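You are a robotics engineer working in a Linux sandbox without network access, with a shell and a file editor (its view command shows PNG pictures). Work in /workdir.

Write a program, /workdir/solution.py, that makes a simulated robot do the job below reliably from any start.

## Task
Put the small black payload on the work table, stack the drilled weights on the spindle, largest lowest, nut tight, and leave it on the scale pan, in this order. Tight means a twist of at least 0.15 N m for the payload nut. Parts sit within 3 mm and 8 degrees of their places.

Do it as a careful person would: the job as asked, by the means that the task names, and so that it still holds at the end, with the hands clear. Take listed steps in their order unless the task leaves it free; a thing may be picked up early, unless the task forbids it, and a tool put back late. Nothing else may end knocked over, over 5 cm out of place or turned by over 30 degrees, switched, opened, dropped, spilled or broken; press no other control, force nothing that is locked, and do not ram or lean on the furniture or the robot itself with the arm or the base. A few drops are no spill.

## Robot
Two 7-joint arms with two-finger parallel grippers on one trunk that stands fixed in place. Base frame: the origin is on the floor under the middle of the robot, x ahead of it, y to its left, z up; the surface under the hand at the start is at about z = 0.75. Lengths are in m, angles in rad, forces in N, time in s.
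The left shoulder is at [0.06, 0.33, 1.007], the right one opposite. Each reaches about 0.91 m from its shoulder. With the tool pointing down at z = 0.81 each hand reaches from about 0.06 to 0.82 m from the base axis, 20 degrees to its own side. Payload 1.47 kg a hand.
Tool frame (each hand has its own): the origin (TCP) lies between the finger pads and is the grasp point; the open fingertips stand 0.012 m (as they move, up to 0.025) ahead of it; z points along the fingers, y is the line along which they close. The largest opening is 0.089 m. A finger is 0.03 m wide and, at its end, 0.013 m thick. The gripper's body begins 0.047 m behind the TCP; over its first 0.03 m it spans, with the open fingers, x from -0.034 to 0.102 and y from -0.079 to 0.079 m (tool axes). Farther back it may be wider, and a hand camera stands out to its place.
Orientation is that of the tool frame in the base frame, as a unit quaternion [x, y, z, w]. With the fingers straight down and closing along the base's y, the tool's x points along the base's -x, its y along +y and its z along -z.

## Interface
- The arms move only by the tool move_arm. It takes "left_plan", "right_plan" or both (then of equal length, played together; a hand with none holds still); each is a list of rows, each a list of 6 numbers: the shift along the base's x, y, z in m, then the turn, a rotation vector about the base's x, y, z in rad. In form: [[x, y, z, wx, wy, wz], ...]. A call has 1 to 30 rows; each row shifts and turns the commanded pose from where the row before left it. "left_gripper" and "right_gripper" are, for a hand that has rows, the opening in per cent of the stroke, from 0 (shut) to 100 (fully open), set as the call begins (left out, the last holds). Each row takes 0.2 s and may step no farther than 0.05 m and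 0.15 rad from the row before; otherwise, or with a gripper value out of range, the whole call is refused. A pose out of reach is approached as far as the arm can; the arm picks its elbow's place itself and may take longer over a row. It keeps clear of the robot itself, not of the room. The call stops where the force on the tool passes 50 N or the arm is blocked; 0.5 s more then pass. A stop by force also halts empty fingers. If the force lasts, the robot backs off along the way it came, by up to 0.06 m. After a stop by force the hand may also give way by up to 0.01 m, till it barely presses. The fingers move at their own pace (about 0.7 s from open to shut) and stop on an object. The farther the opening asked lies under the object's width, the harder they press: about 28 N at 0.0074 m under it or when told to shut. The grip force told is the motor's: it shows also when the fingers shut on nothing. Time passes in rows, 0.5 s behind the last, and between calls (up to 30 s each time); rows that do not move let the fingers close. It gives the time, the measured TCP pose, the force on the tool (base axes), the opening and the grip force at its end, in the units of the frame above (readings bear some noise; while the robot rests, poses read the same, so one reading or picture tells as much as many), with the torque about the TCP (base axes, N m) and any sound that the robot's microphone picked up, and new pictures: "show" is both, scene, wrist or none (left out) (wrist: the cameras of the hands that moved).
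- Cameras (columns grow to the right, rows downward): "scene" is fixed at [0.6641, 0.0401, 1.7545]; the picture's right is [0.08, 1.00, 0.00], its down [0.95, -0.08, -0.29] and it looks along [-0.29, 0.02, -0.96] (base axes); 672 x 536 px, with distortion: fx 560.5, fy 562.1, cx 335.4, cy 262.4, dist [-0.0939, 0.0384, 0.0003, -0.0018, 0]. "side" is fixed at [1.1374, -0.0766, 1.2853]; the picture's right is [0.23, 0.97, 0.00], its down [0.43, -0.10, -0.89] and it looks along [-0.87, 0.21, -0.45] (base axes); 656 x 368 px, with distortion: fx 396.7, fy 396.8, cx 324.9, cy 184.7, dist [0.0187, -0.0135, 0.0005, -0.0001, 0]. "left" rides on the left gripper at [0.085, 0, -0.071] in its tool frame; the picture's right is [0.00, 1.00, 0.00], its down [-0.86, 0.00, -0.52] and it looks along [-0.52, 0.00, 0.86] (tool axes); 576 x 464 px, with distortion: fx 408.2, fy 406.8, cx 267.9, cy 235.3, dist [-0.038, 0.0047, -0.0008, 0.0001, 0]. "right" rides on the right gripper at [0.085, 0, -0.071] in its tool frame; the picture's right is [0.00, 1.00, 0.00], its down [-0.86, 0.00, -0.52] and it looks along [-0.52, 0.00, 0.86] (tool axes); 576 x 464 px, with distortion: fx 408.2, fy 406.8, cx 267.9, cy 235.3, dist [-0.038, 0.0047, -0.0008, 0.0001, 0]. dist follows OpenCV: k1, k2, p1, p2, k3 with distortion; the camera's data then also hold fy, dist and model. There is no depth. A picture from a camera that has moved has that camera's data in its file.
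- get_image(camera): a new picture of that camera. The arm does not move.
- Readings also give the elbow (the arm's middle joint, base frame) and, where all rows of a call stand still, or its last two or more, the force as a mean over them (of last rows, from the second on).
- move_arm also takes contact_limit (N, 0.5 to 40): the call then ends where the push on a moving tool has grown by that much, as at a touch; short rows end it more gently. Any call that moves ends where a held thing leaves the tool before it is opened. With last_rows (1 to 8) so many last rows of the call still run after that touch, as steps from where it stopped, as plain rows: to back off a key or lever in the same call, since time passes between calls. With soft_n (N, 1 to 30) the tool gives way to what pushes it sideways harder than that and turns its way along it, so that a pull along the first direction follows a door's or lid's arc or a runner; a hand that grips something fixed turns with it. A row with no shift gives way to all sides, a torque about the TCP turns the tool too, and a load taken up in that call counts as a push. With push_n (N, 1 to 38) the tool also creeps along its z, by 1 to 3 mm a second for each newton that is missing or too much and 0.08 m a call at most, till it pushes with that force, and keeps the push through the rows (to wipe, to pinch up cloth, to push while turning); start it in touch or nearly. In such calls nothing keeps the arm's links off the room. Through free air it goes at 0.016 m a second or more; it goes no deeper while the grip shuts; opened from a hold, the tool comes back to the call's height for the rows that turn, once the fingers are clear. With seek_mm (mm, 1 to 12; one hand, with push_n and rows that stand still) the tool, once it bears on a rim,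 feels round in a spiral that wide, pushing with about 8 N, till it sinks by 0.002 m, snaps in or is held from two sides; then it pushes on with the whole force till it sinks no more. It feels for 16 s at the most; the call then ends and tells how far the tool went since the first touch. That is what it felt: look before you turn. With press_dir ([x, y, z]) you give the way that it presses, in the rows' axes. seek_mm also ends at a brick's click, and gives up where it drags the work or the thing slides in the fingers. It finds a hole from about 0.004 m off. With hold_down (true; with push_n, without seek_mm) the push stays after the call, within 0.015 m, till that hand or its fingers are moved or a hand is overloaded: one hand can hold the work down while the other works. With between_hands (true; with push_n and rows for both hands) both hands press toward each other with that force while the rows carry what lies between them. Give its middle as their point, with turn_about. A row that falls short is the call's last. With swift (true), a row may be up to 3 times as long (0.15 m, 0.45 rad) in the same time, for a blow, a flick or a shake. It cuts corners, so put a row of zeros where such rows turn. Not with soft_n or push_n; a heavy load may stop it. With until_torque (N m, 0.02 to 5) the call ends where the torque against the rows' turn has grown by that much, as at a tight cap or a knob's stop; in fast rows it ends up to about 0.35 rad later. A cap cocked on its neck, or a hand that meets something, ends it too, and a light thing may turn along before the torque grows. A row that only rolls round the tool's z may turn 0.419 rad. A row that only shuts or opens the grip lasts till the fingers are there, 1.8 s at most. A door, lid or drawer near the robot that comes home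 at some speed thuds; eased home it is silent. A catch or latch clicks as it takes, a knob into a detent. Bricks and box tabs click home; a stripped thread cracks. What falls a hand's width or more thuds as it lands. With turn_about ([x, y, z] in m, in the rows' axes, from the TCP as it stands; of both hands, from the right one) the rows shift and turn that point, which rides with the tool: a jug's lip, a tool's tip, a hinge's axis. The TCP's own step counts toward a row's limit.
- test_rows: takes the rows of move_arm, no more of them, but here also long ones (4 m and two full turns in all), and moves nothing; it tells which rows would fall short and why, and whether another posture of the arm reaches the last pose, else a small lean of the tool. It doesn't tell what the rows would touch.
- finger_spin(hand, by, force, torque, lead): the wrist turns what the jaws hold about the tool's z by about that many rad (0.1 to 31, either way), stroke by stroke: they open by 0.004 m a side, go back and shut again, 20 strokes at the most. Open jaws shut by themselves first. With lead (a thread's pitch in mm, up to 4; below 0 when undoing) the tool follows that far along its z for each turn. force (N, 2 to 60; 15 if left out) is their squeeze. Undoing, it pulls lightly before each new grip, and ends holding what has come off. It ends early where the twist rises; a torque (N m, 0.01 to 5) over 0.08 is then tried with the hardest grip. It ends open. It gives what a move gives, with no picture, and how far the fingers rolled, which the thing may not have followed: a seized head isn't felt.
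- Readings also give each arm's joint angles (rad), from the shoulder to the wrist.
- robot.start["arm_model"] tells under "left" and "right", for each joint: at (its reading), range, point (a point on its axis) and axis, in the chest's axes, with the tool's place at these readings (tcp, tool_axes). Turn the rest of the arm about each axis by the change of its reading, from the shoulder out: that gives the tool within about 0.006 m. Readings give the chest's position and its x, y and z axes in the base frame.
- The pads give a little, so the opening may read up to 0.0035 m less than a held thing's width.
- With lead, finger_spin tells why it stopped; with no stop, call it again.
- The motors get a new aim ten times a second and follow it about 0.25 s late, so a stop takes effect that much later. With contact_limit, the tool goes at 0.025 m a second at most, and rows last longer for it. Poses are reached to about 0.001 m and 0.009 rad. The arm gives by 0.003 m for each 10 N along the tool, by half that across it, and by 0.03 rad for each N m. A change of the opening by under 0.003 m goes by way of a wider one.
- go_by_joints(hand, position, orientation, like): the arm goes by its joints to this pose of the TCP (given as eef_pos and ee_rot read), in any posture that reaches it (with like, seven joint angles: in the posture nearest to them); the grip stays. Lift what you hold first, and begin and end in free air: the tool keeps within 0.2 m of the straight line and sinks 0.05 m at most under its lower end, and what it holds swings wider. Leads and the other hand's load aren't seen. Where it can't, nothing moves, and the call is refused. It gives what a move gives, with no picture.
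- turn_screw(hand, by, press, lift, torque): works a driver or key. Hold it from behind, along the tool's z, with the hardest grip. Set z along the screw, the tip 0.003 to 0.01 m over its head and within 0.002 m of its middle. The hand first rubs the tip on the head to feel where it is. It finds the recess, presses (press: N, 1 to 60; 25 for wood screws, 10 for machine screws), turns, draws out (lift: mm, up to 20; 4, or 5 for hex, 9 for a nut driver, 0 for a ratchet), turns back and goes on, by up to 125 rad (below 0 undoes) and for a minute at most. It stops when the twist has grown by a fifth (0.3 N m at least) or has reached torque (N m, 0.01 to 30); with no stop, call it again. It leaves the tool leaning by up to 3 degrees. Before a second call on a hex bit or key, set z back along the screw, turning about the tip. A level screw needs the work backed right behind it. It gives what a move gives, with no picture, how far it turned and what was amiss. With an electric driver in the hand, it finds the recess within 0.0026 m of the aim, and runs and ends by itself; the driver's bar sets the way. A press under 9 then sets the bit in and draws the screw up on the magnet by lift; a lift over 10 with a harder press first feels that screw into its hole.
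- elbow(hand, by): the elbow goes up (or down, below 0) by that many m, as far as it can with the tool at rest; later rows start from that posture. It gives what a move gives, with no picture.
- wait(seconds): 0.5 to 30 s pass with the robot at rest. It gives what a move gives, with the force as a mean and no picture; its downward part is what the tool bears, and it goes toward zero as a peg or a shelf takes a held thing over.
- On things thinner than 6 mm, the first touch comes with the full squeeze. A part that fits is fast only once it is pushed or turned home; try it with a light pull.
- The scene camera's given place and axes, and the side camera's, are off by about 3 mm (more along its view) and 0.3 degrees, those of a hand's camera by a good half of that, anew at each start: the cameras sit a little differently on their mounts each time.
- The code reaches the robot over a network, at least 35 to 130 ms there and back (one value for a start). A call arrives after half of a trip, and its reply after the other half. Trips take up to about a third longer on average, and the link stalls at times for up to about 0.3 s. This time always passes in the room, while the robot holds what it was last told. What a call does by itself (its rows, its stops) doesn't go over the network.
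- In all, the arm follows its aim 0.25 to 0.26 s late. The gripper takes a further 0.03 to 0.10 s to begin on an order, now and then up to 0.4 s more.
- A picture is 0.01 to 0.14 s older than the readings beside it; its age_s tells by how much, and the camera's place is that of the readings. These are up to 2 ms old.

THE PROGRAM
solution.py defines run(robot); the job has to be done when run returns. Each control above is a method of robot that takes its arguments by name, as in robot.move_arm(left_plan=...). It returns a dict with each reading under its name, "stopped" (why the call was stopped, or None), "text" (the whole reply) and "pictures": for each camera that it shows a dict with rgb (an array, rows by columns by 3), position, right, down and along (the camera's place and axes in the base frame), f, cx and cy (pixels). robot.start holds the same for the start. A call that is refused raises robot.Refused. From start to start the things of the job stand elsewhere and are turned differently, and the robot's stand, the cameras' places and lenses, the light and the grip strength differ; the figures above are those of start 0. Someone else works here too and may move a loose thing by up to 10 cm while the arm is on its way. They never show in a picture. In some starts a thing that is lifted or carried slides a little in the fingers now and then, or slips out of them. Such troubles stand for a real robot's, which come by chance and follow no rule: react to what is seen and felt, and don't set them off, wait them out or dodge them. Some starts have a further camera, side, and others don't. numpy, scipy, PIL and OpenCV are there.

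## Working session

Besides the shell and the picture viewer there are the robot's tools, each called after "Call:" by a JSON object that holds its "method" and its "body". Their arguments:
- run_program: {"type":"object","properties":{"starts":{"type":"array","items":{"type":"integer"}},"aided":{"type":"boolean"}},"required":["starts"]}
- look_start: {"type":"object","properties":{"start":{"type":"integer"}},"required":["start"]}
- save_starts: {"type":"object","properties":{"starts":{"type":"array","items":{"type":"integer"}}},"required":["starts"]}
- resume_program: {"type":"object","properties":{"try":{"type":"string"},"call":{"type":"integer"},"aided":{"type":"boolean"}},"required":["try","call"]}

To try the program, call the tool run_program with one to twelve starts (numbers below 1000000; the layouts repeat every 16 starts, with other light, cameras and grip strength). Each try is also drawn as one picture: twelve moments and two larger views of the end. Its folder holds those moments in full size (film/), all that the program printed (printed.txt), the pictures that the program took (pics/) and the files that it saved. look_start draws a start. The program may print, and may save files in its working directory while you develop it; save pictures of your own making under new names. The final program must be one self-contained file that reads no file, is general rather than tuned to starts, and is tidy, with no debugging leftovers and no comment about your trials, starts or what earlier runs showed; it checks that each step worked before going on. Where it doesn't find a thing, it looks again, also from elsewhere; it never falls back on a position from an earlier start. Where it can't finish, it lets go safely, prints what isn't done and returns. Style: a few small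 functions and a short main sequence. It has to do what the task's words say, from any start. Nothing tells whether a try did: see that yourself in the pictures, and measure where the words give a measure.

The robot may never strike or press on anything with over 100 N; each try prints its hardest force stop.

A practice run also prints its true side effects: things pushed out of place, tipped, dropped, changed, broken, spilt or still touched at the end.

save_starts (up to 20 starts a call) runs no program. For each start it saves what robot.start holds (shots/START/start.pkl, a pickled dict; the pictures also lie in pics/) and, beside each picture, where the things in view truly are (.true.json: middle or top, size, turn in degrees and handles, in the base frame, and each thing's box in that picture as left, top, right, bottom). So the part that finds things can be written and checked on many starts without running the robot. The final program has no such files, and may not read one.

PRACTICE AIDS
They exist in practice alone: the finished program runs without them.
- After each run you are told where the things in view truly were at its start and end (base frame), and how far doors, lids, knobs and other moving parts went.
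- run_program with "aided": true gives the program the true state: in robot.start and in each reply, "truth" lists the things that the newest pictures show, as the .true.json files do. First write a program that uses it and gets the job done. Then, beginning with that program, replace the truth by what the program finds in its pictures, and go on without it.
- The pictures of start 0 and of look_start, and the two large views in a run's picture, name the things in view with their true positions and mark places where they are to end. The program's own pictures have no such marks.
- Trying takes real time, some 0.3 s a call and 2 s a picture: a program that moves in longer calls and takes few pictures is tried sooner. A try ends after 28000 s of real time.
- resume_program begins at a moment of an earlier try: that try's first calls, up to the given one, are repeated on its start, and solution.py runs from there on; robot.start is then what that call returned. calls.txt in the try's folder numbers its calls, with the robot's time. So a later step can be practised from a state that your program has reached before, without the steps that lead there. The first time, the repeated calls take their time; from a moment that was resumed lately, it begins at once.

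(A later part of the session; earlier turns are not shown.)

Call:
{"method": "run_program", "body": {"starts": [0,2], "aided": true}}

```text
start 0: the program ran to its end; ended at 599 s after 413 calls; force stops 0; side effects: none; picture: runs/015_start0/film.png
truly, at the start (base frame, m): small black payload middle [0.493, 0.222, 0.875], turned 9.0 degrees; work table top [0.657, -0.15, 0.75], turned 0.0 degrees; scale pan top [0.496, 0.227, 0.857], turned 1.0 degrees; payload spindle middle [0.253, 0.024, 0.785], turned -87.0 degrees; large drilled weight middle [0.364, -0.011, 0.76], turned -25.0 degrees; medium drilled weight middle [0.614, 0.081, 0.758], turned 144.0 degrees; small drilled weight middle [0.477, 0.005, 0.756], turned -152.0 degrees; payload nut middle [0.619, -0.069, 0.757], turned 48.0 degrees; two kilo iron weight middle [0.382, 0.218, 0.879], turned 37.0 degrees; steel scale pan middle [0.44, 0.226, 0.851], turned 1.0 degrees; scale power switch middle [0.324, 0.187, 0.805], turned to 12.0 degrees (shut -12.0, open 12.0); bench scale middle [0.441, 0.199, 0.802], turned 1.0 degrees; zero key middle [0.488, 0.096, 0.821], slid to -0.0 (shut 0.0, open 0.001); tare key middle [0.506, 0.096, 0.821], slid to -0.0 (shut 0.0, open 0.001); pieces key middle [0.483, 0.081, 0.809], slid to -0.0 (shut 0.0, open 0.001); unit key middle [0.524, 0.097, 0.821], slid to -0.0 (shut 0.0, open 0.001)
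truly, at the end (base frame, m): small black payload middle [0.635, 0.227, 0.768], turned 10.0 degrees; scale pan top [0.496, 0.227, 0.857], turned 1.0 degrees; payload spindle middle [0.488, 0.22, 0.892], turned -138.0 degrees; large drilled weight middle [0.488, 0.22, 0.877], turned 159.0 degrees; medium drilled weight middle [0.488, 0.22, 0.896], turned 31.0 degrees; small drilled weight middle [0.488, 0.219, 0.911], turned 154.0 degrees; payload nut middle [0.488, 0.22, 0.924], turned -42.0 degrees; lid middle [0.27, -0.485, 0.96], turned -55.0 degrees; water bottle middle [0.27, -0.485, 0.856], turned -55.0 degrees; ballast tub middle [0.378, -0.462, 0.793], turned 28.0 degrees; lab beaker middle [0.401, -0.324, 0.797], turned 63.0 degrees; jar lid middle [0.585, -0.415, 0.834], turned -35.0 degrees; unit key middle [0.524, 0.097, 0.821], slid to -0.0 (shut 0.0, open 0.001)
truly, parts that move: scale power switch turns from -12 (shut) to 12 (open) degrees: 12 at the start, 12 to 12 on the way, 12 at the end; zero key slides from 0 (shut) to 1 (open) mm: -0 at the start, -0 to -0 on the way, -0 at the end; tare key slides from 0 (shut) to 1 (open) mm: -0 at the start, -0 to -0 on the way, -0 at the end; pieces key slides from 0 (shut) to 1 (open) mm: -0 at the start, -0 to -0 on the way, -0 at the end; unit key slides from 0 (shut) to 1 (open) mm: -0 at the start, -0 to -0 on the way, -0 at the end; memory plus key slides from 0 (shut) to 1 (open) mm: -0 at the start, -0 to -0 on the way, -0 at the end; cal key slides from 0 (shut) to 1 (open) mm: -0 at the start, -0 to -0 on the way, -0 at the end; weight case lid turns from 0 (shut) to 105 (open) degrees: -0 at the start, -0 to -0 on the way, -0 at the end
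Could not put the large weight on the spindle: the fingers missed the large weight.
Could not put the large weight on the spindle: the hand touched something on its way to the large weight.
Could not put the large weight on the spindle: the hand touched something on its way to the large weight.
twist [0.   0.08 0.08 0.14 0.11 0.12 0.06 0.11 0.11 0.05 0.1  0.07 0.09 0.16
 0.14 0.15 0.1  0.07 0.07 0.07 0.11 0.15 0.12 0.13 0.09]

start 2: the program ran to its end; ended at 738 s after 508 calls; force stops 0; side effects: none; picture: runs/015_start2/film.png
truly, at the start (base frame, m): small black payload middle [0.59, 0.218, 0.875], turned 12.0 degrees; scale pan top [0.594, 0.223, 0.857], turned 4.0 degrees; payload spindle middle [0.553, -0.05, 0.785], turned -127.0 degrees; large drilled weight middle [0.452, -0.011, 0.76], turned -137.0 degrees; medium drilled weight middle [0.721, 0.062, 0.758], turned -130.0 degrees; small drilled weight middle [0.727, -0.103, 0.756], turned -105.0 degrees; payload nut middle [0.381, -0.034, 0.757], turned -44.0 degrees; two kilo iron weight middle [0.48, 0.209, 0.879], turned 40.0 degrees; steel scale pan middle [0.538, 0.219, 0.851], turned 4.0 degrees; scale power switch middle [0.423, 0.175, 0.805], turned to 12.0 degrees (shut -12.0, open 12.0); bench scale middle [0.54, 0.193, 0.802], turned 4.0 degrees; zero key middle [0.591, 0.092, 0.821], slid to -0.0 (shut 0.0, open 0.001); one kilo iron weight middle [0.4, -0.186, 0.773], turned 4.0 degrees; tare key middle [0.609, 0.093, 0.821], slid to -0.0 (shut 0.0, open 0.001); pieces key middle [0.587, 0.077, 0.809], slid to -0.0 (shut 0.0, open 0.001); unit key middle [0.627, 0.094, 0.821], slid to -0.0 (shut 0.0, open 0.001)
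truly, at the end (base frame, m): small black payload middle [0.726, 0.267, 0.768], turned 12.0 degrees; scale pan top [0.594, 0.223, 0.857], turned 4.0 degrees; payload spindle middle [0.589, 0.215, 0.892], turned -34.0 degrees; large drilled weight middle [0.589, 0.215, 0.877], turned -46.0 degrees; medium drilled weight middle [0.589, 0.216, 0.896], turned -63.0 degrees; small drilled weight middle [0.589, 0.216, 0.911], turned -14.0 degrees; payload nut middle [0.589, 0.215, 0.924], turned 110.0 degrees; lid middle [0.37, -0.535, 0.96], turned -55.0 degrees; water bottle middle [0.37, -0.535, 0.856], turned -55.0 degrees; two kilo iron weight middle [0.48, 0.209, 0.879], turned 40.0 degrees; steel scale pan middle [0.538, 0.219, 0.851], turned 4.0 degrees; unit key middle [0.627, 0.094, 0.821], slid to -0.0 (shut 0.0, open 0.001); tare key middle [0.609, 0.093, 0.821], slid to -0.0 (shut 0.0, open 0.001); zero key middle [0.591, 0.092, 0.821], slid to -0.0 (shut 0.0, open 0.001); ballast tub middle [0.478, -0.512, 0.793], turned 28.0 degrees; cal key middle [0.623, 0.079, 0.809], slid to -0.0 (shut 0.0, open 0.001)
truly, parts that move: scale power switch turns from -12 (shut) to 12 (open) degrees: 12 at the start, 12 to 12 on the way, 12 at the end; zero key slides from 0 (shut) to 1 (open) mm: -0 at the start, -0 to -0 on the way, -0 at the end; tare key slides from 0 (shut) to 1 (open) mm: -0 at the start, -0 to -0 on the way, -0 at the end; pieces key slides from 0 (shut) to 1 (open) mm: -0 at the start, -0 to -0 on the way, -0 at the end; unit key slides from 0 (shut) to 1 (open) mm: -0 at the start, -0 to -0 on the way, -0 at the end; cal key slides from 0 (shut) to 1 (open) mm: -0 at the start, -0 to -0 on the way, -0 at the end; memory plus key slides from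 0 (shut) to 1 (open) mm: -0 at the start, -0 to -0 on the way, -0 at the end; weight case lid turns from 0 (shut) to 105 (open) degrees: -0 at the start, -0 to -0 on the way, -0 at the end
Could not make room round the spindle: the spindle is not where it was seen.
Could not put the medium weight on the spindle: the medium weight slipped out of the fingers.
Could not put the small weight on the spindle: the small weight sits badly in the fingers.
Could not put the nut on the spindle: the nut would not go on the rod.
twist [0.   0.11 0.09 0.07 0.12 0.1  0.1  0.15 0.14 0.16 0.17 0.07 0.09 0.01
 0.12 0.15 0.13 0.08 0.06 0.12 0.16 0.15 0.16 0.15 0.1 ]
```

```bash
cd /workdir && cat runs/015_start0/trace.txt; echo; cat runs/015_start2/trace.txt
```

```text
12 t22 look_around ({'spi': ([0.253, 0.027], 0.98), 'lar': ([0.367, -0.01], 0.91), 'med': ([0.615, 0.082], 0.7), 'sma': ([0.479, 0.006], 0.8), 'nut': ([0.625, -0.067], 0.94), 'pay': ([0.489, 0.222], 0.64)}, 'edge', (0.5))
12 t22 work_spot (([0.253, 0.027, 0.75 ]), 'from', ([0.253, 0.027, 0.75 ]), [9.0, 9.0])
18 t36 approach ('payload', 'left', ([0.498, 0.226, 0.883]), 'yaw', 189, 'tilt', 0, 'room', 40.8, ([4.8, 3.9], 'dz', 0.0, 'tilt', 0))
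22 t44 pick ('payload', 'w', 0.0462, 'off', [-0.0, -0.1, 26.8], ([4.8, 3.9], 'dz', 0.0, 'tilt', 0))
28 t57 set_down [0.64  0.228 0.75 ]
29 t58 work_spot (([0.253, 0.027, 0.75 ]), 'from', ([0.253, 0.027, 0.75 ]), [9.0, 9.0])
40 t73 calibrate ('left', [1.6, 2.5, 1.3, -3.4, 0.2, 3.6], ([0.4, 1.1], 'dz', 0.0, 'tilt', 0))
53 t94 calibrate ('right', [0.3, 1.3, -2.2, -0.7, 1.3, 1.5], ([0.0, 0.2], 'dz', 0.0, 'tilt', 0))
57 t102 approach ('large weight', 'right', ([ 0.364, -0.01 ,  0.776]), 'yaw', 94, 'tilt', 0, 'room', 13.9, ([-0.3, 0.5], 'dz', 0.0, 'tilt', 0))
61 t113 pick TROUBLE the fingers missed the large weight
61 t113 slip_on TROUBLE the fingers missed the large weight
63 t116 recover 
69 t123 approach ('large weight', 'right', ([ 0.432, -0.018,  0.776]), 'yaw', 151, 'tilt', 0, 'room', -4.0, ([0.2, 0.0], 'dz', 0.0, 'tilt', 0))
71 t131 pick TROUBLE the hand touched something on its way to the large weight
71 t131 slip_on TROUBLE the hand touched something on its way to the large weight
73 t134 recover 
76 t137 approach ('large weight', 'right', ([ 0.432, -0.018,  0.776]), 'yaw', 151, 'tilt', 0, 'room', -4.0, ([0.3, 0.3], 'dz', 0.0, 'tilt', 0))
78 t145 pick TROUBLE the hand touched something on its way to the large weight
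78 t145 slip_on TROUBLE the hand touched something on its way to the large weight
80 t148 recover 
83 t151 approach ('large weight', 'right', ([ 0.432, -0.018,  0.776]), 'yaw', 151, 'tilt', 0, 'room', -4.0, ([-0.0, 0.2], 'dz', 0.0, 'tilt', 0))
88 t163 pick ('large weight', 'w', 0.0464, 'off', [-0.3, -0.2, 26.3], ([-0.5, 0.1], 'dz', 0.0, 'tilt', 0))
93 t173 sight_rod ('rod', ([0.253 , 0.0244]), ([0.0, 0.4], 'dz', 0.0, 'tilt', 0), 'off', [-0.8, 0.2, 26.3], ([0.7, 0.8], 'dz', 0.3, 'tilt', 0))
102 t182 enters (np.True_, 'z', (0.813), 'miss', [-0.5, -0.9])
105 t188 slip_on large weight
109 t197 approach ('medium weight', 'left', ([0.62 , 0.078, 0.781]), 'yaw', 143, 'tilt', -16, 'room', 16.5, ([0.6, 1.4], 'dz', 0.0, 'tilt', 0))
114 t208 pick ('medium weight', 'w', 0.034, 'off', [-0.3, -1.2, 31.1], ([-1.2, 2.7], 'dz', 0.0, 'tilt', 0))
119 t216 sight_rod ('rod', ([0.2529, 0.0239]), ([0.9, 0.9], 'dz', 0.0, 'tilt', 0), 'off', [-2.5, -0.5, 31.7], ([1.2, 3.8], 'dz', -0.1, 'tilt', 0))
128 t225 enters (np.False_, 'z', (0.8199), 'miss', [0.9, -0.0])
131 t228 sight_rod ('rod', ([0.2528, 0.0238]), ([0.8, 0.8], 'dz', 0.0, 'tilt', 0), 'off', [-1.9, -0.5, 31.6], ([1.5, 4.0], 'dz', -0.7, 'tilt', 0))
139 t236 enters (np.False_, 'z', (0.8196), 'miss', [-0.2, -0.9])
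142 t239 sight_rod ('rod', ([0.2528, 0.0237]), ([0.8, 0.7], 'dz', 0.0, 'tilt', 0), 'off', [-1.9, -0.6, 31.6], ([0.8, 3.7], 'dz', 0.3, 'tilt', 0))
151 t248 enters (np.True_, 'z', (0.812), 'miss', [0.1, 0.9])
154 t253 slip_on medium weight
157 t256 approach ('small weight', 'left', ([0.48 , 0.007, 0.778]), 'yaw', 86, 'tilt', 0, 'room', 16.0, ([0.7, 0.7], 'dz', 0.0, 'tilt', 0))
162 t268 pick ('small weight', 'w', 0.0274, 'off', [0.0, -0.7, 27.4], ([1.1, 1.2], 'dz', 0.0, 'tilt', 0))
167 t275 sight_rod ('rod', ([0.2528, 0.0236]), ([0.8, 0.6], 'dz', 0.0, 'tilt', 0), 'off', [0.2, -0.4, 27.4], ([0.9, 1.1], 'dz', 0.6, 'tilt', 0))
176 t284 enters (np.True_, 'z', (0.8121), 'miss', [0.9, 0.2])
179 t289 slip_on small weight
182 t294 approach ('nut', 'left', ([ 0.619, -0.067,  0.778]), 'yaw', 100, 'tilt', 0, 'room', 20.0, ([0.4, 1.8], 'dz', 0.0, 'tilt', 0))
187 t305 pick ('nut', 'w', 0.0254, 'off', [-0.6, -1.1, 27.9], ([0.8, 2.9], 'dz', 0.0, 'tilt', 1))
192 t312 sight_rod ('rod', ([0.2529, 0.0234]), ([0.9, 0.4], 'dz', 0.0, 'tilt', 0), 'off', [-0.3, -0.8, 27.9], ([1.0, 1.7], 'dz', -0.0, 'tilt', 1))
197 t318 enters (np.False_, 'z', (0.8187), 'miss', [0.0, 0.4])
200 t321 sight_rod ('rod', ([0.2532, 0.0234]), ([1.2, 0.4], 'dz', 0.0, 'tilt', 0), 'off', [0.7, -1.1, 27.9], ([1.3, 1.0], 'dz', -0.1, 'tilt', 1))
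206 t327 enters (np.True_, 'z', (0.8165), 'miss', [-0.7, 0.4])
208 t330 slip_on nut
218 t347 grip_nut (([0.2523, 0.0235, 0.8383]), 0.026)
221 t355 wind_back [0.2532 0.0232 0.8329]
228 t361 grip_nut (([0.2529, 0.0223, 0.8383]), 0.0257)
231 t369 wind_back [0.2522 0.0222 0.8324]
238 t375 grip_nut (([0.2538, 0.0214, 0.8374]), 0.0251)
241 t383 wind_back [0.2539 0.0213 0.8318]
243 t385 grip_nut (([0.2545, 0.0206, 0.8386]), 0.0255)
246 t393 wind_back [0.2544 0.0206 0.8333]
250 t397 grip_nut (([0.2549, 0.0196, 0.838 ]), 0.026)
253 t405 wind_back [0.2546 0.0204 0.8321]
260 t411 grip_nut (([0.2553, 0.0184, 0.8375]), 0.026)
263 t420 wind_back [0.2557 0.0182 0.8322]
270 t426 grip_nut (([0.256 , 0.0178, 0.8385]), 0.0255)
273 t434 wind_back [0.2566 0.0172 0.833 ]
275 t436 grip_nut (([0.2571, 0.016 , 0.8374]), 0.0254)
278 t444 wind_back [0.2561 0.0156 0.8314]
285 t450 grip_nut (([0.2581, 0.0134, 0.8376]), 0.0259)
  ! 286 move_arm stopped in row 4 (left hand): the torque grew by the amount asked; the commanded pose is now the measured one []
288 t454 wind_back [0.2596 0.0112 0.8367]
290 t456 grip_nut (([0.2595, 0.0114, 0.838 ]), 0.0259)
290 t456 run_nut_down 
  ! 299 move_arm None [('the right wrist leant on something, up to 10 N', '')]
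  ! 300 move_arm None [('the right wrist leant on something, up to 17 N', '')]
  ! 301 move_arm None [('the right wrist leant on something, up to 14 N', '')]
  ! 302 move_arm None [('the right wrist leant on something, up to 16 N', '')]
  ! 303 move_arm None [('the right wrist leant on something, up to 16 N', '')]
  ! 304 move_arm None [('the right wrist leant on something, up to 15 N', '')]
  ! 305 move_arm None [('the right wrist leant on something, up to 13 N', '')]
  ! 306 move_arm None [('the right wrist leant on something, up to 16 N', '')]
  ! 307 move_arm None [('the right wrist leant on something, up to 13 N', '')]
  ! 308 wait None [('the right wrist leant on something, up to 11 N', '')]
  ! 309 wait None [('the right wrist leant on something, up to 9 N', '')]
  ! 310 wait None [('the right wrist leant on something, up to 8 N', '')]
  ! 311 move_arm None [('the right wrist leant on something, up to 9 N', '')]
  ! 312 wait None [('the right wrist leant on something, up to 8 N', '')]
  ! 313 wait None [('the right wrist leant on something, up to 7 N', '')]
  ! 314 wait None [('the right wrist leant on something, up to 6 N', '')]
  ! 315 move_arm None [('the right wrist leant on something, up to 6 N', '')]
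  ! 316 wait None [('the right wrist leant on something, up to 5 N', '')]
  ! 317 wait None [('the right wrist leant on something, up to 5 N', '')]
  ! 319 move_arm None [('the right wrist leant on something, up to 5 N', '')]
  ! 320 wait None [('the right wrist leant on something, up to 5 N', '')]
  ! 321 wait None [('the right wrist leant on something, up to 5 N', '')]
  ! 322 wait None [('the right wrist leant on something, up to 5 N', '')]
  ! 323 move_arm None [('the right wrist leant on something, up to 5 N', '')]
  ! 324 wait None [('the right wrist leant on something, up to 4 N', '')]
  ! 335 move_arm None [('the right wrist leant on something, up to 7 N', '')]
  ! 336 wait None [('the right wrist leant on something, up to 7 N', '')]
  ! 337 wait None [('the right wrist leant on something, up to 5 N', '')]
  ! 338 wait None [('the right wrist leant on something, up to 5 N', '')]
  ! 343 move_arm None [('the right wrist leant on something, up to 4 N', '')]
  ! 344 wait None [('the right wrist leant on something, up to 4 N', '')]
406 t588 tighten 
411 t596 set_down [0.488 0.222 0.857]
412 t597 leave_on_pan 
cpu 15

12 t22 look_around ({'spi': ([0.553, -0.049], 0.97), 'lar': ([0.453, -0.01], 0.87), 'med': ([0.721, 0.063], 0.92), 'sma': ([0.726, -0.101], 0.8), 'nut': ([0.38, -0.033], 0.96), 'pay': ([0.591, 0.219], 0.73)}, 'edge', (0.448))
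12 t22 work_spot (([ 0.553, -0.049,  0.75 ]), 'from', ([ 0.553, -0.049,  0.75 ]), [23.0, 23.0])
15 t32 approach ('payload', 'left', ([0.592, 0.219, 0.883]), 'yaw', 192, 'tilt', 0, 'room', 32.2, ([1.5, 1.4], 'dz', 0.0, 'tilt', 0))
19 t40 pick ('payload', 'w', 0.046, 'off', [-0.8, -0.6, 26.8], ([1.5, 1.4], 'dz', 0.0, 'tilt', 0))
25 t53 set_down [0.727 0.268 0.75 ]
26 t54 work_spot (([ 0.553, -0.049,  0.75 ]), 'from', ([ 0.553, -0.049,  0.75 ]), [23.0, 23.0])
31 t60 calibrate TROUBLE the spindle is not where it was seen
33 t62 recover 
44 t80 work_spot (([ 0.576, -0.048,  0.75 ]), 'from', ([ 0.603, -0.066,  0.75 ]), [20.5, -11.7])
47 t85 approach ('spindle', 'left', ([ 0.602, -0.066,  0.82 ]), 'yaw', 180, 'tilt', 0, 'room', 28.0, ([-0.8, 0.5], 'dz', 0.0, 'tilt', 0))
51 t94 pick ('spindle', 'w', 0.0057, 'off', [0.3, 0.0, 69.8], ([-0.8, 0.5], 'dz', 0.0, 'tilt', 0))
56 t102 set_down [ 0.576 -0.052  0.75 ]
68 t119 calibrate ('left', [0.3, -0.4, -4.2, -2.5, -1.0, 1.1], ([-0.1, 0.5], 'dz', 0.0, 'tilt', 0))
81 t141 calibrate ('right', [0.6, -0.3, -0.5, -1.1, 0.9, -1.0], ([0.1, -0.3], 'dz', 0.0, 'tilt', 0))
85 t149 approach ('large weight', 'right', ([ 0.452, -0.011,  0.776]), 'yaw', 102, 'tilt', 0, 'room', 16.0, ([0.2, -0.0], 'dz', 0.0, 'tilt', 0))
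90 t160 pick ('large weight', 'w', 0.046, 'off', [-0.4, 0.3, 26.2], ([-0.2, 0.1], 'dz', 0.0, 'tilt', 0))
95 t166 sight_rod ('rod', ([ 0.577 , -0.0527]), ([0.0, -0.7], 'dz', 0.0, 'tilt', 0), 'off', [1.7, 0.2, 26.2], ([-0.2, -2.6], 'dz', 3.5, 'tilt', 3))
99 t171 enters (np.False_, 'z', (0.821), 'miss', [0.6, -0.3])
102 t174 sight_rod ('rod', ([ 0.5769, -0.0523]), ([-0.1, -0.3], 'dz', 0.0, 'tilt', 0), 'off', [1.8, 0.5, 26.2], ([-0.0, -2.6], 'dz', 4.1, 'tilt', 4))
106 t178 enters (np.False_, 'z', (0.8218), 'miss', [0.2, 0.3])
109 t181 sight_rod ('rod', ([ 0.577 , -0.0522]), ([-0.0, -0.2], 'dz', 0.0, 'tilt', 0), 'off', [1.7, 0.2, 26.2], ([-0.8, -1.9], 'dz', 4.3, 'tilt', 4))
113 t186 enters (np.False_, 'z', (0.822), 'miss', [-0.4, -0.0])
116 t189 sight_rod ('rod', ([ 0.577 , -0.0523]), ([0.0, -0.3], 'dz', 0.0, 'tilt', 0), 'off', [1.6, 0.4, 26.2], ([-0.3, -2.4], 'dz', 3.9, 'tilt', 3))
125 t198 enters (np.True_, 'z', (0.8123), 'miss', [-0.4, -0.2])
128 t204 slip_on large weight
132 t212 approach ('medium weight', 'left', ([0.718, 0.063, 0.779]), 'yaw', 170, 'tilt', 8, 'room', 14.4, ([0.3, 0.2], 'dz', 0.0, 'tilt', 0))
137 t223 pick ('medium weight', 'w', 0.034, 'off', [-1.8, -0.8, 29.3], ([-0.4, 1.0], 'dz', 0.0, 'tilt', 1))
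  ! 139 go_by_joints stopped (left hand): the held thing left the tool; the commanded pose is now the measured one []
139 t227 slip_on TROUBLE the medium weight slipped out of the fingers
  ! 141 move_arm None [('left hand out of reach, approached as far as the arm can', 'row 2 (row 2: the arm is stretched; short by 0.006 m and 0.0 rad)')]
141 t229 recover 
  ! 142 move_arm None [('left hand out of reach, approached as far as the arm can', 'row 1 (row 1: the arm is stretched; short by 0.017 m and 0.0 rad)')]
156 t255 approach ('medium weight', 'left', ([ 0.624, -0.017,  0.779]), 'yaw', 25, 'tilt', -8, 'room', 4.0, ([-0.6, 1.3], 'dz', 0.0, 'tilt', 0))
161 t267 pick ('medium weight', 'w', 0.034, 'off', [-1.1, 0.5, 28.9], ([1.4, 1.4], 'dz', 0.0, 'tilt', 0))
165 t273 sight_rod ('rod', ([ 0.5773, -0.0517]), ([-0.7, 0.3], 'dz', 0.0, 'tilt', 0), 'off', [-0.7, 0.5, 28.9], ([0.7, 1.0], 'dz', -0.2, 'tilt', 1))
169 t278 enters (np.True_, 'z', (0.8125), 'miss', [-0.2, 0.0])
172 t283 slip_on medium weight
176 t292 approach ('small weight', 'right', ([ 0.726, -0.107,  0.78 ]), 'yaw', 75, 'tilt', -8, 'room', 16.0, ([-0.3, -0.4], 'dz', 0.0, 'tilt', 0))
181 t302 pick TROUBLE the small weight sits badly in the fingers
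181 t302 slip_on TROUBLE the small weight sits badly in the fingers
183 t306 recover 
186 t308 approach ('small weight', 'right', ([ 0.726, -0.107,  0.78 ]), 'yaw', 75, 'tilt', -8, 'room', 16.0, ([-0.3, -0.6], 'dz', 0.0, 'tilt', 0))
191 t319 pick ('small weight', 'w', 0.0271, 'off', [0.6, -0.1, 30.4], ([-0.3, -0.2], 'dz', 0.0, 'tilt', 0))
196 t325 sight_rod ('rod', ([ 0.5762, -0.053 ]), ([0.2, -0.0], 'dz', 0.0, 'tilt', 0), 'off', [0.5, -0.1, 30.4], ([0.3, -0.3], 'dz', 0.5, 'tilt', 0))
205 t335 enters (np.True_, 'z', (0.8115), 'miss', [0.1, 0.0])
208 t339 slip_on small weight
211 t343 approach ('nut', 'right', ([ 0.381, -0.034,  0.778]), 'yaw', 80, 'tilt', 0, 'room', 53.4, ([0.4, 0.0], 'dz', 0.0, 'tilt', 0))
216 t354 pick ('nut', 'w', 0.0257, 'off', [0.6, 0.1, 27.8], ([0.3, -0.1], 'dz', 0.0, 'tilt', 1))
221 t360 sight_rod ('rod', ([ 0.576 , -0.0535]), ([0.0, -0.5], 'dz', 0.0, 'tilt', 0), 'off', [0.2, 0.2, 27.8], ([-0.1, -0.1], 'dz', 0.1, 'tilt', 1))
227 t367 enters (np.False_, 'z', (0.8187), 'miss', [0.3, 1.5])
230 t369 sight_rod ('rod', ([ 0.5775, -0.0534]), ([-0.5, -0.4], 'dz', 0.0, 'tilt', 0), 'off', [2.5, 0.2, 27.8], ([-1.1, -1.9], 'dz', 1.9, 'tilt', 0))
234 t374 enters (np.False_, 'z', (0.8202), 'miss', [0.1, -0.8])
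237 t377 sight_rod ('rod', ([ 0.5775, -0.0533]), ([-0.5, -0.3], 'dz', 0.0, 'tilt', 0), 'off', [2.3, 0.3, 27.8], ([-0.3, -2.2], 'dz', 2.9, 'tilt', 0))
245 t385 enters (np.False_, 'z', (0.8222), 'miss', [-0.2, 0.3])
248 t388 sight_rod ('rod', ([ 0.5774, -0.0532]), ([-0.6, -0.2], 'dz', 0.0, 'tilt', 0), 'off', [2.6, 0.6, 27.8], ([-0.6, -2.3], 'dz', 2.8, 'tilt', 0))
257 t397 enters (np.False_, 'z', (0.8188), 'miss', [-0.4, -0.4])
260 t400 sight_rod ('rod', ([ 0.5817, -0.0517]), ([-0.3, -0.7], 'dz', 0.0, 'tilt', 0), 'off', [2.6, 0.3, 27.8], ([-0.7, -1.7], 'dz', 2.8, 'tilt', 0))
264 t405 enters (np.False_, 'z', (0.819), 'miss', [-0.2, -0.5])
267 t408 sight_rod ('rod', ([ 0.5806, -0.0505]), ([-0.4, -0.5], 'dz', 0.0, 'tilt', 0), 'off', [2.5, 0.5, 27.8], ([-0.6, -1.7], 'dz', 2.3, 'tilt', 0))
274 t415 enters (np.False_, 'z', (0.822), 'miss', [-0.0, -0.1])
275 t416 slip_on TROUBLE the nut would not go on the rod
281 t430 set_down [ 0.667 -0.028  0.75 ]
282 t430 recover 
285 t433 approach ('nut', 'right', ([ 0.665, -0.027,  0.778]), 'yaw', 180, 'tilt', 0, 'room', 16.0, ([-0.3, 0.6], 'dz', 0.0, 'tilt', 0))
290 t444 pick ('nut', 'w', 0.0254, 'off', [0.1, 0.4, 28.2], ([-0.6, -0.4], 'dz', 0.0, 'tilt', 0))
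295 t450 sight_rod ('rod', ([ 0.5816, -0.05  ]), ([0.6, -0.0], 'dz', 0.0, 'tilt', 0), 'off', [0.4, 0.2, 28.2], ([-0.6, 0.3], 'dz', 0.3, 'tilt', 0))
304 t459 enters (np.True_, 'z', (0.8163), 'miss', [-0.5, 0.1])
306 t462 slip_on nut
314 t478 grip_nut (([ 0.5813, -0.0494,  0.8385]), 0.0254)
317 t486 wind_back [ 0.5811 -0.0495  0.83  ]
323 t491 grip_nut (([ 0.5823, -0.0504,  0.8373]), 0.0256)
326 t499 wind_back [ 0.583  -0.0501  0.8277]
333 t505 grip_nut (([ 0.5832, -0.0509,  0.8381]), 0.0259)
336 t513 wind_back [ 0.5836 -0.0518  0.83  ]
343 t519 grip_nut (([ 0.5851, -0.0532,  0.8376]), 0.0261)
346 t527 wind_back [ 0.5842 -0.053   0.828 ]
348 t529 grip_nut (([ 0.5883, -0.053 ,  0.8381]), 0.0257)
351 t538 wind_back [ 0.5882 -0.0536  0.8288]
355 t541 grip_nut (([ 0.5903, -0.0538,  0.8387]), 0.0257)
358 t549 wind_back [ 0.5903 -0.0541  0.83  ]
362 t553 grip_nut (([ 0.5913, -0.0542,  0.8372]), 0.0256)
365 t561 wind_back [ 0.5911 -0.0545  0.8282]
367 t564 grip_nut (([ 0.5926, -0.0541,  0.837 ]), 0.026)
370 t573 wind_back [ 0.5927 -0.0541  0.8287]
374 t576 grip_nut (([ 0.5944, -0.0552,  0.8382]), 0.0258)
377 t587 wind_back [ 0.5941 -0.0557  0.8283]
384 t593 grip_nut (([ 0.5958, -0.0585,  0.8384]), 0.026)
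384 t593 run_nut_down 
501 t726 tighten 
506 t736 set_down [0.591 0.217 0.857]
507 t736 leave_on_pan 
cpu 19
```

View /workdir/runs/015_start0/film.png

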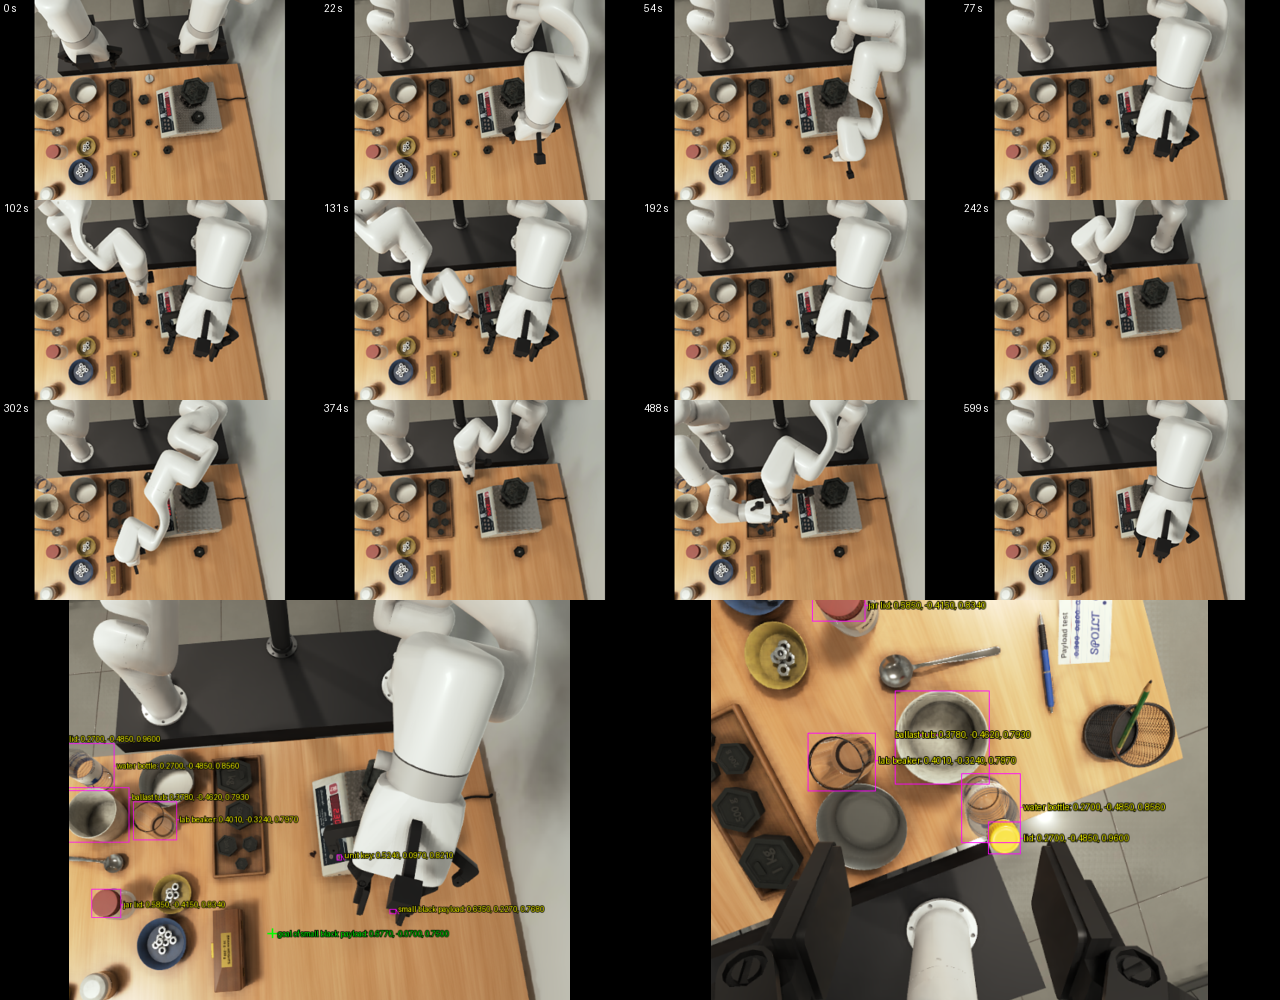

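```bash
cd /workdir && cat > lg.py <<'EOF'
import pickle, numpy as np, cv2, sys
np.set_printoptions(suppress=True, linewidth=200, precision=4)
from scipy.spatial.transform import Rotation
def load(run):
    L = pickle.load(open(f'runs/{run}/log.pkl','rb'))
    return L
def calls(run): return {e['n']:e for e in load(run) if e['name']!='note'}
def pic(e, cam=None):
    p = dict(e['pics'][cam or list(e['pics'])[0]]); p['rgb']=cv2.imdecode(p['rgb'],1); return p
def yaw(q):
    R=Rotation.from_quat(q).as_matrix(); return np.degrees(np.arctan2(-R[0,1],R[1,1]))%360
def line(e, sides=('left','right')):
    r=e['r']; kw={k:v for k,v in e['kw'].items() if 'plan' not in k and k not in('like','orientation','position')}
    pl=[(k[0],len(v),np.sum(v,0).round(4).tolist()) for k,v in e['kw'].items() if 'plan' in k]
    s=f"{e['n']} t{r.get('time',0):.1f} {e['name'][:4]} {pl if pl else ''} {kw if kw else ''}"
    for a in sides:
        if a+'_eef_pos' in r: s+=f" |{a[0]} {r[a+'_eef_pos']} y{yaw(r[a+'_ee_rot']):.1f} F{r[a+'_ft_force']} T{r[a+'_wrist_torque']} w{r[a+'_gripper_width']} g{r[a+'_grip_force']}"
    return s.replace(', ',',')+(' STOP' if r.get('stopped') else '')
if __name__=='__main__':
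    C=calls(sys.argv[1]); a,b=int(sys.argv[2]),int(sys.argv[3]); sides={'l':('left',),'r':('right',),'b':('left','right')}[sys.argv[4]]
    for n in range(a,b+1):
        if n in C: print(line(C[n],sides))
EOF
python3 lg.py 015_start2 384 412 b; python3 -c "
from lg import *
C=calls('015_start2'); print(C[410]['r']['text']); print(C[409]['r']['text'])"
```

```text
384 t593.0 move [('l',1,[0.0,0.0,0.0,0.0,0.0,0.0])] {'left_gripper': 0.0} |l [0.5958,-0.0585,0.8384] y294.0 F[0.7,0.2,0.3] T[-0.02,0.04,0.03] w0.026 g27.9 |r [0.351,-0.4497,1.2001] y157.7 F[-0.3,-0.3,0.8] T[0.02,0.01,0.03] w0.0398 g0.1
385 t595.0 move [('l',6,[0.0,0.0,0.165,0.0,0.0,0.0])]  |l [0.5957,-0.058,1.0031] y294.1 F[0.0,0.9,-5.0] T[0.0,0.01,-0.01] w0.026 g28.0 |r [0.3509,-0.4496,1.2001] y157.7 F[-0.5,0.0,0.6] T[-0.01,-0.03,0.03] w0.0398 g0.1
386 t596.5 go_b  {'hand': 'left'} |l [0.5277,-0.0277,1.0033] y293.9 F[0.6,0.7,-5.5] T[0.02,0.01,-0.03] w0.026 g27.7 |r [0.3509,-0.4495,1.2001] y157.7 F[0.3,0.5,1.0] T[-0.03,-0.01,0.0] w0.0398 g0.0
387 t597.8 go_b  {'hand': 'left'} |l [0.45,-0.0004,1.0039] y290.0 F[-1.1,-0.2,-4.8] T[-0.01,0.01,0.03] w0.026 g28.0 |r [0.351,-0.4495,1.2] y157.7 F[0.1,-0.8,0.3] T[0.03,0.01,0.0] w0.0398 g0.0
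388 t598.9 wait  {'seconds': 0.5} |l [0.4501,-0.0002,1.0038] y290.0 F[-0.1,0.8,-4.9] T[0.03,0.0,-0.02] w0.026 g27.8 |r [0.351,-0.4496,1.2001] y157.7 F[0.4,-0.4,-0.4] T[0.02,0.0,-0.01] w0.0398 g0.0
389 t600.0 wait  {'seconds': 0.5} |l [0.4501,-0.0002,1.0038] y290.0 F[-0.2,0.2,-5.8] T[0.0,0.01,-0.01] w0.026 g27.8 |r [0.351,-0.4496,1.2001] y157.7 F[-0.9,-0.1,0.7] T[-0.01,0.0,0.03] w0.0398 g0.1
390 t601.1 wait  {'seconds': 0.5} |l [0.4501,-0.0002,1.0038] y290.0 F[0.3,-0.1,-5.1] T[-0.01,-0.01,-0.03] w0.026 g27.7 |r [0.351,-0.4496,1.2001] y157.7 F[0.9,-0.7,-0.6] T[0.01,-0.01,-0.02] w0.0398 g0.1
391 t605.6 go_b  {'hand': 'right'} |l [0.4501,-0.0002,1.0038] y290.0 F[0.5,-0.5,-4.5] T[-0.02,0.0,-0.04] w0.026 g28.3 |r [0.4493,-0.1073,0.9879] y269.9 F[0.4,0.0,0.2] T[-0.02,-0.01,0.01] w0.0398 g0.0
392 t606.6 move [('r',1,[0.0,0.0,0.0,0.0,0.0,0.0])] {'right_gripper': 74.24071991001125} |l [0.4501,-0.0002,1.0038] y290.0 F[1.1,-0.4,-4.9] T[-0.01,-0.02,0.0] w0.026 g28.2 |r [0.4493,-0.1074,0.9878] y269.9 F[-0.1,0.1,0.2] T[-0.02,-0.03,-0.01] w0.0656 g0.1
393 t607.8 move [('r',3,[0.0005,0.0302,-0.0804,-0.004,0.002,0.002])]  |l [0.45,-0.0001,1.0037] y290.0 F[-0.2,0.4,-5.1] T[-0.04,-0.02,0.03] w0.026 g28.1 |r [0.4519,-0.0761,0.907] y270.1 F[0.2,0.6,-0.3] T[-0.01,0.03,0.02] w0.0656 g0.0
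394 t611.3 move [('r',14,[-0.0021,0.0689,0.0004,0.0,0.0,0.0])] {'contact_limit': 5} |l [0.4501,-0.0002,1.0038] y290.0 F[-0.1,0.0,-4.9] T[0.03,-0.01,0.01] w0.026 g27.7 |r [0.4475,-0.0082,0.9072] y270.1 F[0.2,-0.3,-1.0] T[-0.03,0.01,0.0] w0.0656 g0.2
395 t612.1 move [('r',1,[0.0023,0.001,0.0002,0.007,-0.005,-0.001])]  |l [0.4501,-0.0002,1.0038] y290.0 F[-0.1,0.9,-4.8] T[0.02,0.01,-0.01] w0.026 g27.7 |r [0.4504,-0.0072,0.9075] y270.1 F[0.9,0.6,0.1] T[-0.05,0.01,0.01] w0.0656 g0.0
396 t612.9 move [('r',1,[-0.0006,-0.0,-0.0001,-0.004,0.002,-0.002])]  |l [0.4501,-0.0002,1.0038] y290.0 F[0.3,0.3,-5.5] T[0.0,0.0,0.01] w0.026 g28.0 |r [0.4491,-0.0074,0.9069] y270.1 F[0.1,0.0,0.1] T[0.0,0.02,0.0] w0.0656 g0.2
397 t613.7 move [('r',1,[0.0007,0.0002,0.0005,-0.003,0.001,-0.001])]  |l [0.45,-0.0002,1.0038] y290.0 F[0.1,0.2,-4.9] T[-0.02,0.03,-0.01] w0.026 g28.0 |r [0.4505,-0.0069,0.9082] y270.2 F[-0.4,0.1,-0.1] T[-0.01,0.0,0.0] w0.0656 g0.0
398 t614.5 move [('r',1,[-0.0007,-0.0003,-0.0008,0.004,0.004,-0.004])]  |l [0.4501,-0.0002,1.0038] y290.0 F[0.3,-0.1,-4.8] T[0.04,-0.01,-0.01] w0.026 g27.6 |r [0.4492,-0.0074,0.9071] y269.6 F[0.2,0.3,-0.3] T[-0.01,0.02,-0.01] w0.0656 g0.2
399 t615.4 move [('r',1,[0.0006,0.0002,0.0003,-0.001,-0.009,0.007])]  |l [0.4501,-0.0002,1.0038] y290.0 F[0.3,0.1,-5.5] T[0.0,0.03,-0.01] w0.026 g28.0 |r [0.4495,-0.0074,0.9072] y270.1 F[-0.4,0.0,-0.5] T[-0.02,-0.02,0.03] w0.0656 g0.1
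400 t616.2 move [('r',1,[0.0003,0.0002,0.0002,0.004,0.002,-0.002])]  |l [0.4501,-0.0002,1.0038] y290.0 F[0.7,0.3,-4.6] T[-0.01,-0.01,-0.01] w0.026 g28.0 |r [0.4503,-0.0072,0.9072] y270.1 F[0.0,0.5,0.3] T[0.0,-0.01,0.02] w0.0656 g0.1
401 t617.9 move [('r',1,[0.0,0.0,0.0,0.0,0.0,0.0])] {'right_gripper': 0.0} |l [0.4501,-0.0002,1.0038] y290.0 F[0.4,-0.3,-5.0] T[-0.05,-0.04,0.07] w0.026 g27.8 |r [0.4502,-0.0072,0.9071] y270.1 F[0.0,-0.3,0.1] T[0.04,-0.02,-0.09] w0.0432 g27.8
402 t618.7 move [('l',1,[0.0,0.0,0.0,0.0,0.0,-0.2])]  |l [0.4503,0.0,1.0039] y278.3 F[-0.5,-0.4,-4.6] T[0.0,-0.01,0.15] w0.026 g27.9 |r [0.4504,-0.0072,0.9071] y269.8 F[0.8,0.2,0.3] T[-0.02,0.01,-0.17] w0.0432 g27.7
403 t619.9 wait  {'seconds': 0.5} |l [0.4503,0.0,1.0039] y278.3 F[-0.9,-0.6,-4.5] T[-0.02,0.14,0.05] w0.026 g28.0 |r [0.4504,-0.0072,0.9071] y269.9 F[0.2,-0.1,-0.3] T[-0.02,-0.02,-0.08] w0.0432 g27.8
404 t621.0 wait  {'seconds': 0.5} |l [0.4503,0.0,1.0039] y278.2 F[0.3,0.5,-5.8] T[0.0,-0.05,0.15] w0.026 g27.7 |r [0.4504,-0.0072,0.9071] y270.0 F[0.0,1.2,0.0] T[-0.03,0.01,-0.17] w0.0432 g27.3
405 t622.1 wait  {'seconds': 0.5} |l [0.4503,0.0,1.0039] y278.2 F[-0.9,-0.2,-4.3] T[0.02,0.11,0.07] w0.026 g27.9 |r [0.4504,-0.0072,0.9071] y270.0 F[1.3,0.5,1.0] T[-0.06,-0.07,-0.06] w0.0432 g28.0
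406 t622.9 move [('l',1,[0.0,0.0,0.0,0.0,0.0,-0.06])]  |l [0.4504,-0.0002,1.0037] y274.9 F[-1.3,-0.4,-3.7] T[0.01,0.02,0.16] w0.026 g28.4 |r [0.4504,-0.0074,0.9067] y269.8 F[-0.1,1.3,0.4] T[0.0,0.05,-0.18] w0.0432 g28.0
407 t624.0 wait  {'seconds': 0.5} |l [0.4504,-0.0001,1.0038] y274.8 F[-0.3,-0.1,-4.0] T[0.03,-0.05,0.07] w0.026 g28.3 |r [0.4504,-0.0072,0.9068] y269.9 F[2.0,-0.1,0.5] T[-0.04,0.12,-0.06] w0.0432 g27.3
408 t625.1 wait  {'seconds': 0.5} |l [0.4504,-0.0001,1.0038] y274.8 F[-0.6,0.4,-3.4] T[-0.02,0.13,0.06] w0.026 g27.6 |r [0.4504,-0.0072,0.9068] y270.0 F[0.8,-0.2,0.2] T[-0.01,-0.02,-0.06] w0.0432 g27.7
409 t626.3 wait  {'seconds': 0.5} |l [0.4504,-0.0001,1.0038] y274.8 F[-0.9,-0.4,-3.2] T[-0.06,0.16,0.07] w0.026 g27.9 |r [0.4504,-0.0072,0.9068] y270.0 F[1.2,-0.5,-0.4] T[0.0,-0.03,-0.04] w0.0432 g27.6
410 t627.1 move [('l',1,[0.0,0.0,0.0,0.0,0.0,-0.06])]  |l [0.4504,-0.0001,1.0037] y271.8 F[-0.6,-0.9,-2.5] T[0.0,0.02,0.18] w0.0256 g27.1 |r [0.4504,-0.0073,0.9067] y269.8 F[0.9,-0.5,-0.3] T[-0.03,0.08,-0.14] w0.0432 g27.0
411 t628.2 wait  {'seconds': 0.5} |l [0.4504,0.0,1.0038] y271.6 F[-1.4,0.7,-2.7] T[-0.04,0.01,0.07] w0.0256 g28.2 |r [0.4504,-0.0073,0.9067] y269.9 F[0.7,-0.5,0.0] T[-0.01,0.1,-0.03] w0.0432 g27.2
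412 t629.3 wait  {'seconds': 0.5} |l [0.4504,0.0,1.0038] y271.5 F[-0.1,0.3,-2.7] T[-0.05,-0.11,0.09] w0.0256 g28.5 |r [0.4504,-0.0072,0.9067] y270.0 F[1.4,0.3,0.2] T[0.0,0.24,-0.06] w0.0432 g28.1
time: 627.1
left_eef_pos: [0.4504, -0.0001, 1.0037]
left_ee_rot: [0.696, 0.718, -0.001, -0.001]
left_ft_force: [-0.6, -0.9, -2.5]
left_wrist_torque: [0.0, 0.02, 0.18]
left_gripper_width: 0.0256
left_grip_force: 27.1
left_joint angles: [0.679, 0.119, 0.024, 1.792, -0.002, 1.232, 2.304]
left_elbow: [0.1254, 0.2763, 1.294]
right_eef_pos: [0.4504, -0.0073, 0.9067]
right_ee_rot: [0.501, 0.498, 0.501, -0.5]
right_ft_force: [0.9, -0.5, -0.3]
right_wrist_torque: [-0.03, 0.08, -0.14]
right_gripper_width: 0.0432
right_grip_force: 27.0
right_joint angles: [0.077, 0.391, 0.136, 2.342, 1.742, 1.443, -2.744]
right_elbow: [0.2183, -0.3106, 1.2581]
left joints allow a turn about the tool's z of: [5.411, -0.698]
chest position: [0.0002, -0.0001, 1.0071]
chest axes: [[1.0, 0.0, -0.0001], [0.0, 1.0, 0.0], [0.0001, 0.0, 1.0]]
time: 626.3
left_eef_pos: [0.4504, -0.0001, 1.0038]
left_ee_rot: [0.677, 0.736, -0.001, -0.001]
left_ft_force: [-0.9, -0.4, -3.2]
left_mean force: [-1.35, 0.06, -3.18]
left_wrist_torque: [-0.06, 0.16, 0.07]
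left_gripper_width: 0.026
left_grip_force: 27.9
left_joint angles: [0.682, 0.117, 0.021, 1.792, -0.002, 1.23, 2.356]
left_elbow: [0.1254, 0.2763, 1.294]
right_eef_pos: [0.4504, -0.0072, 0.9068]
right_ee_rot: [-0.5, -0.499, -0.5, 0.501]
right_ft_force: [1.2, -0.5, -0.4]
right_mean force: [0.89, 0.08, -0.24]
right_wrist_torque: [0.0, -0.03, -0.04]
right_gripper_width: 0.0432
right_grip_force: 27.6
right_joint angles: [0.077, 0.393, 0.136, 2.339, 1.738, 1.445, -2.74]
right_elbow: [0.2183, -0.3106, 1.2581]
chest position: [0.0002, -0.0001, 1.0071]
chest axes: [[1.0, 0.0, -0.0001], [0.0, 1.0, 0.0], [0.0001, 0.0, 1.0]]
```

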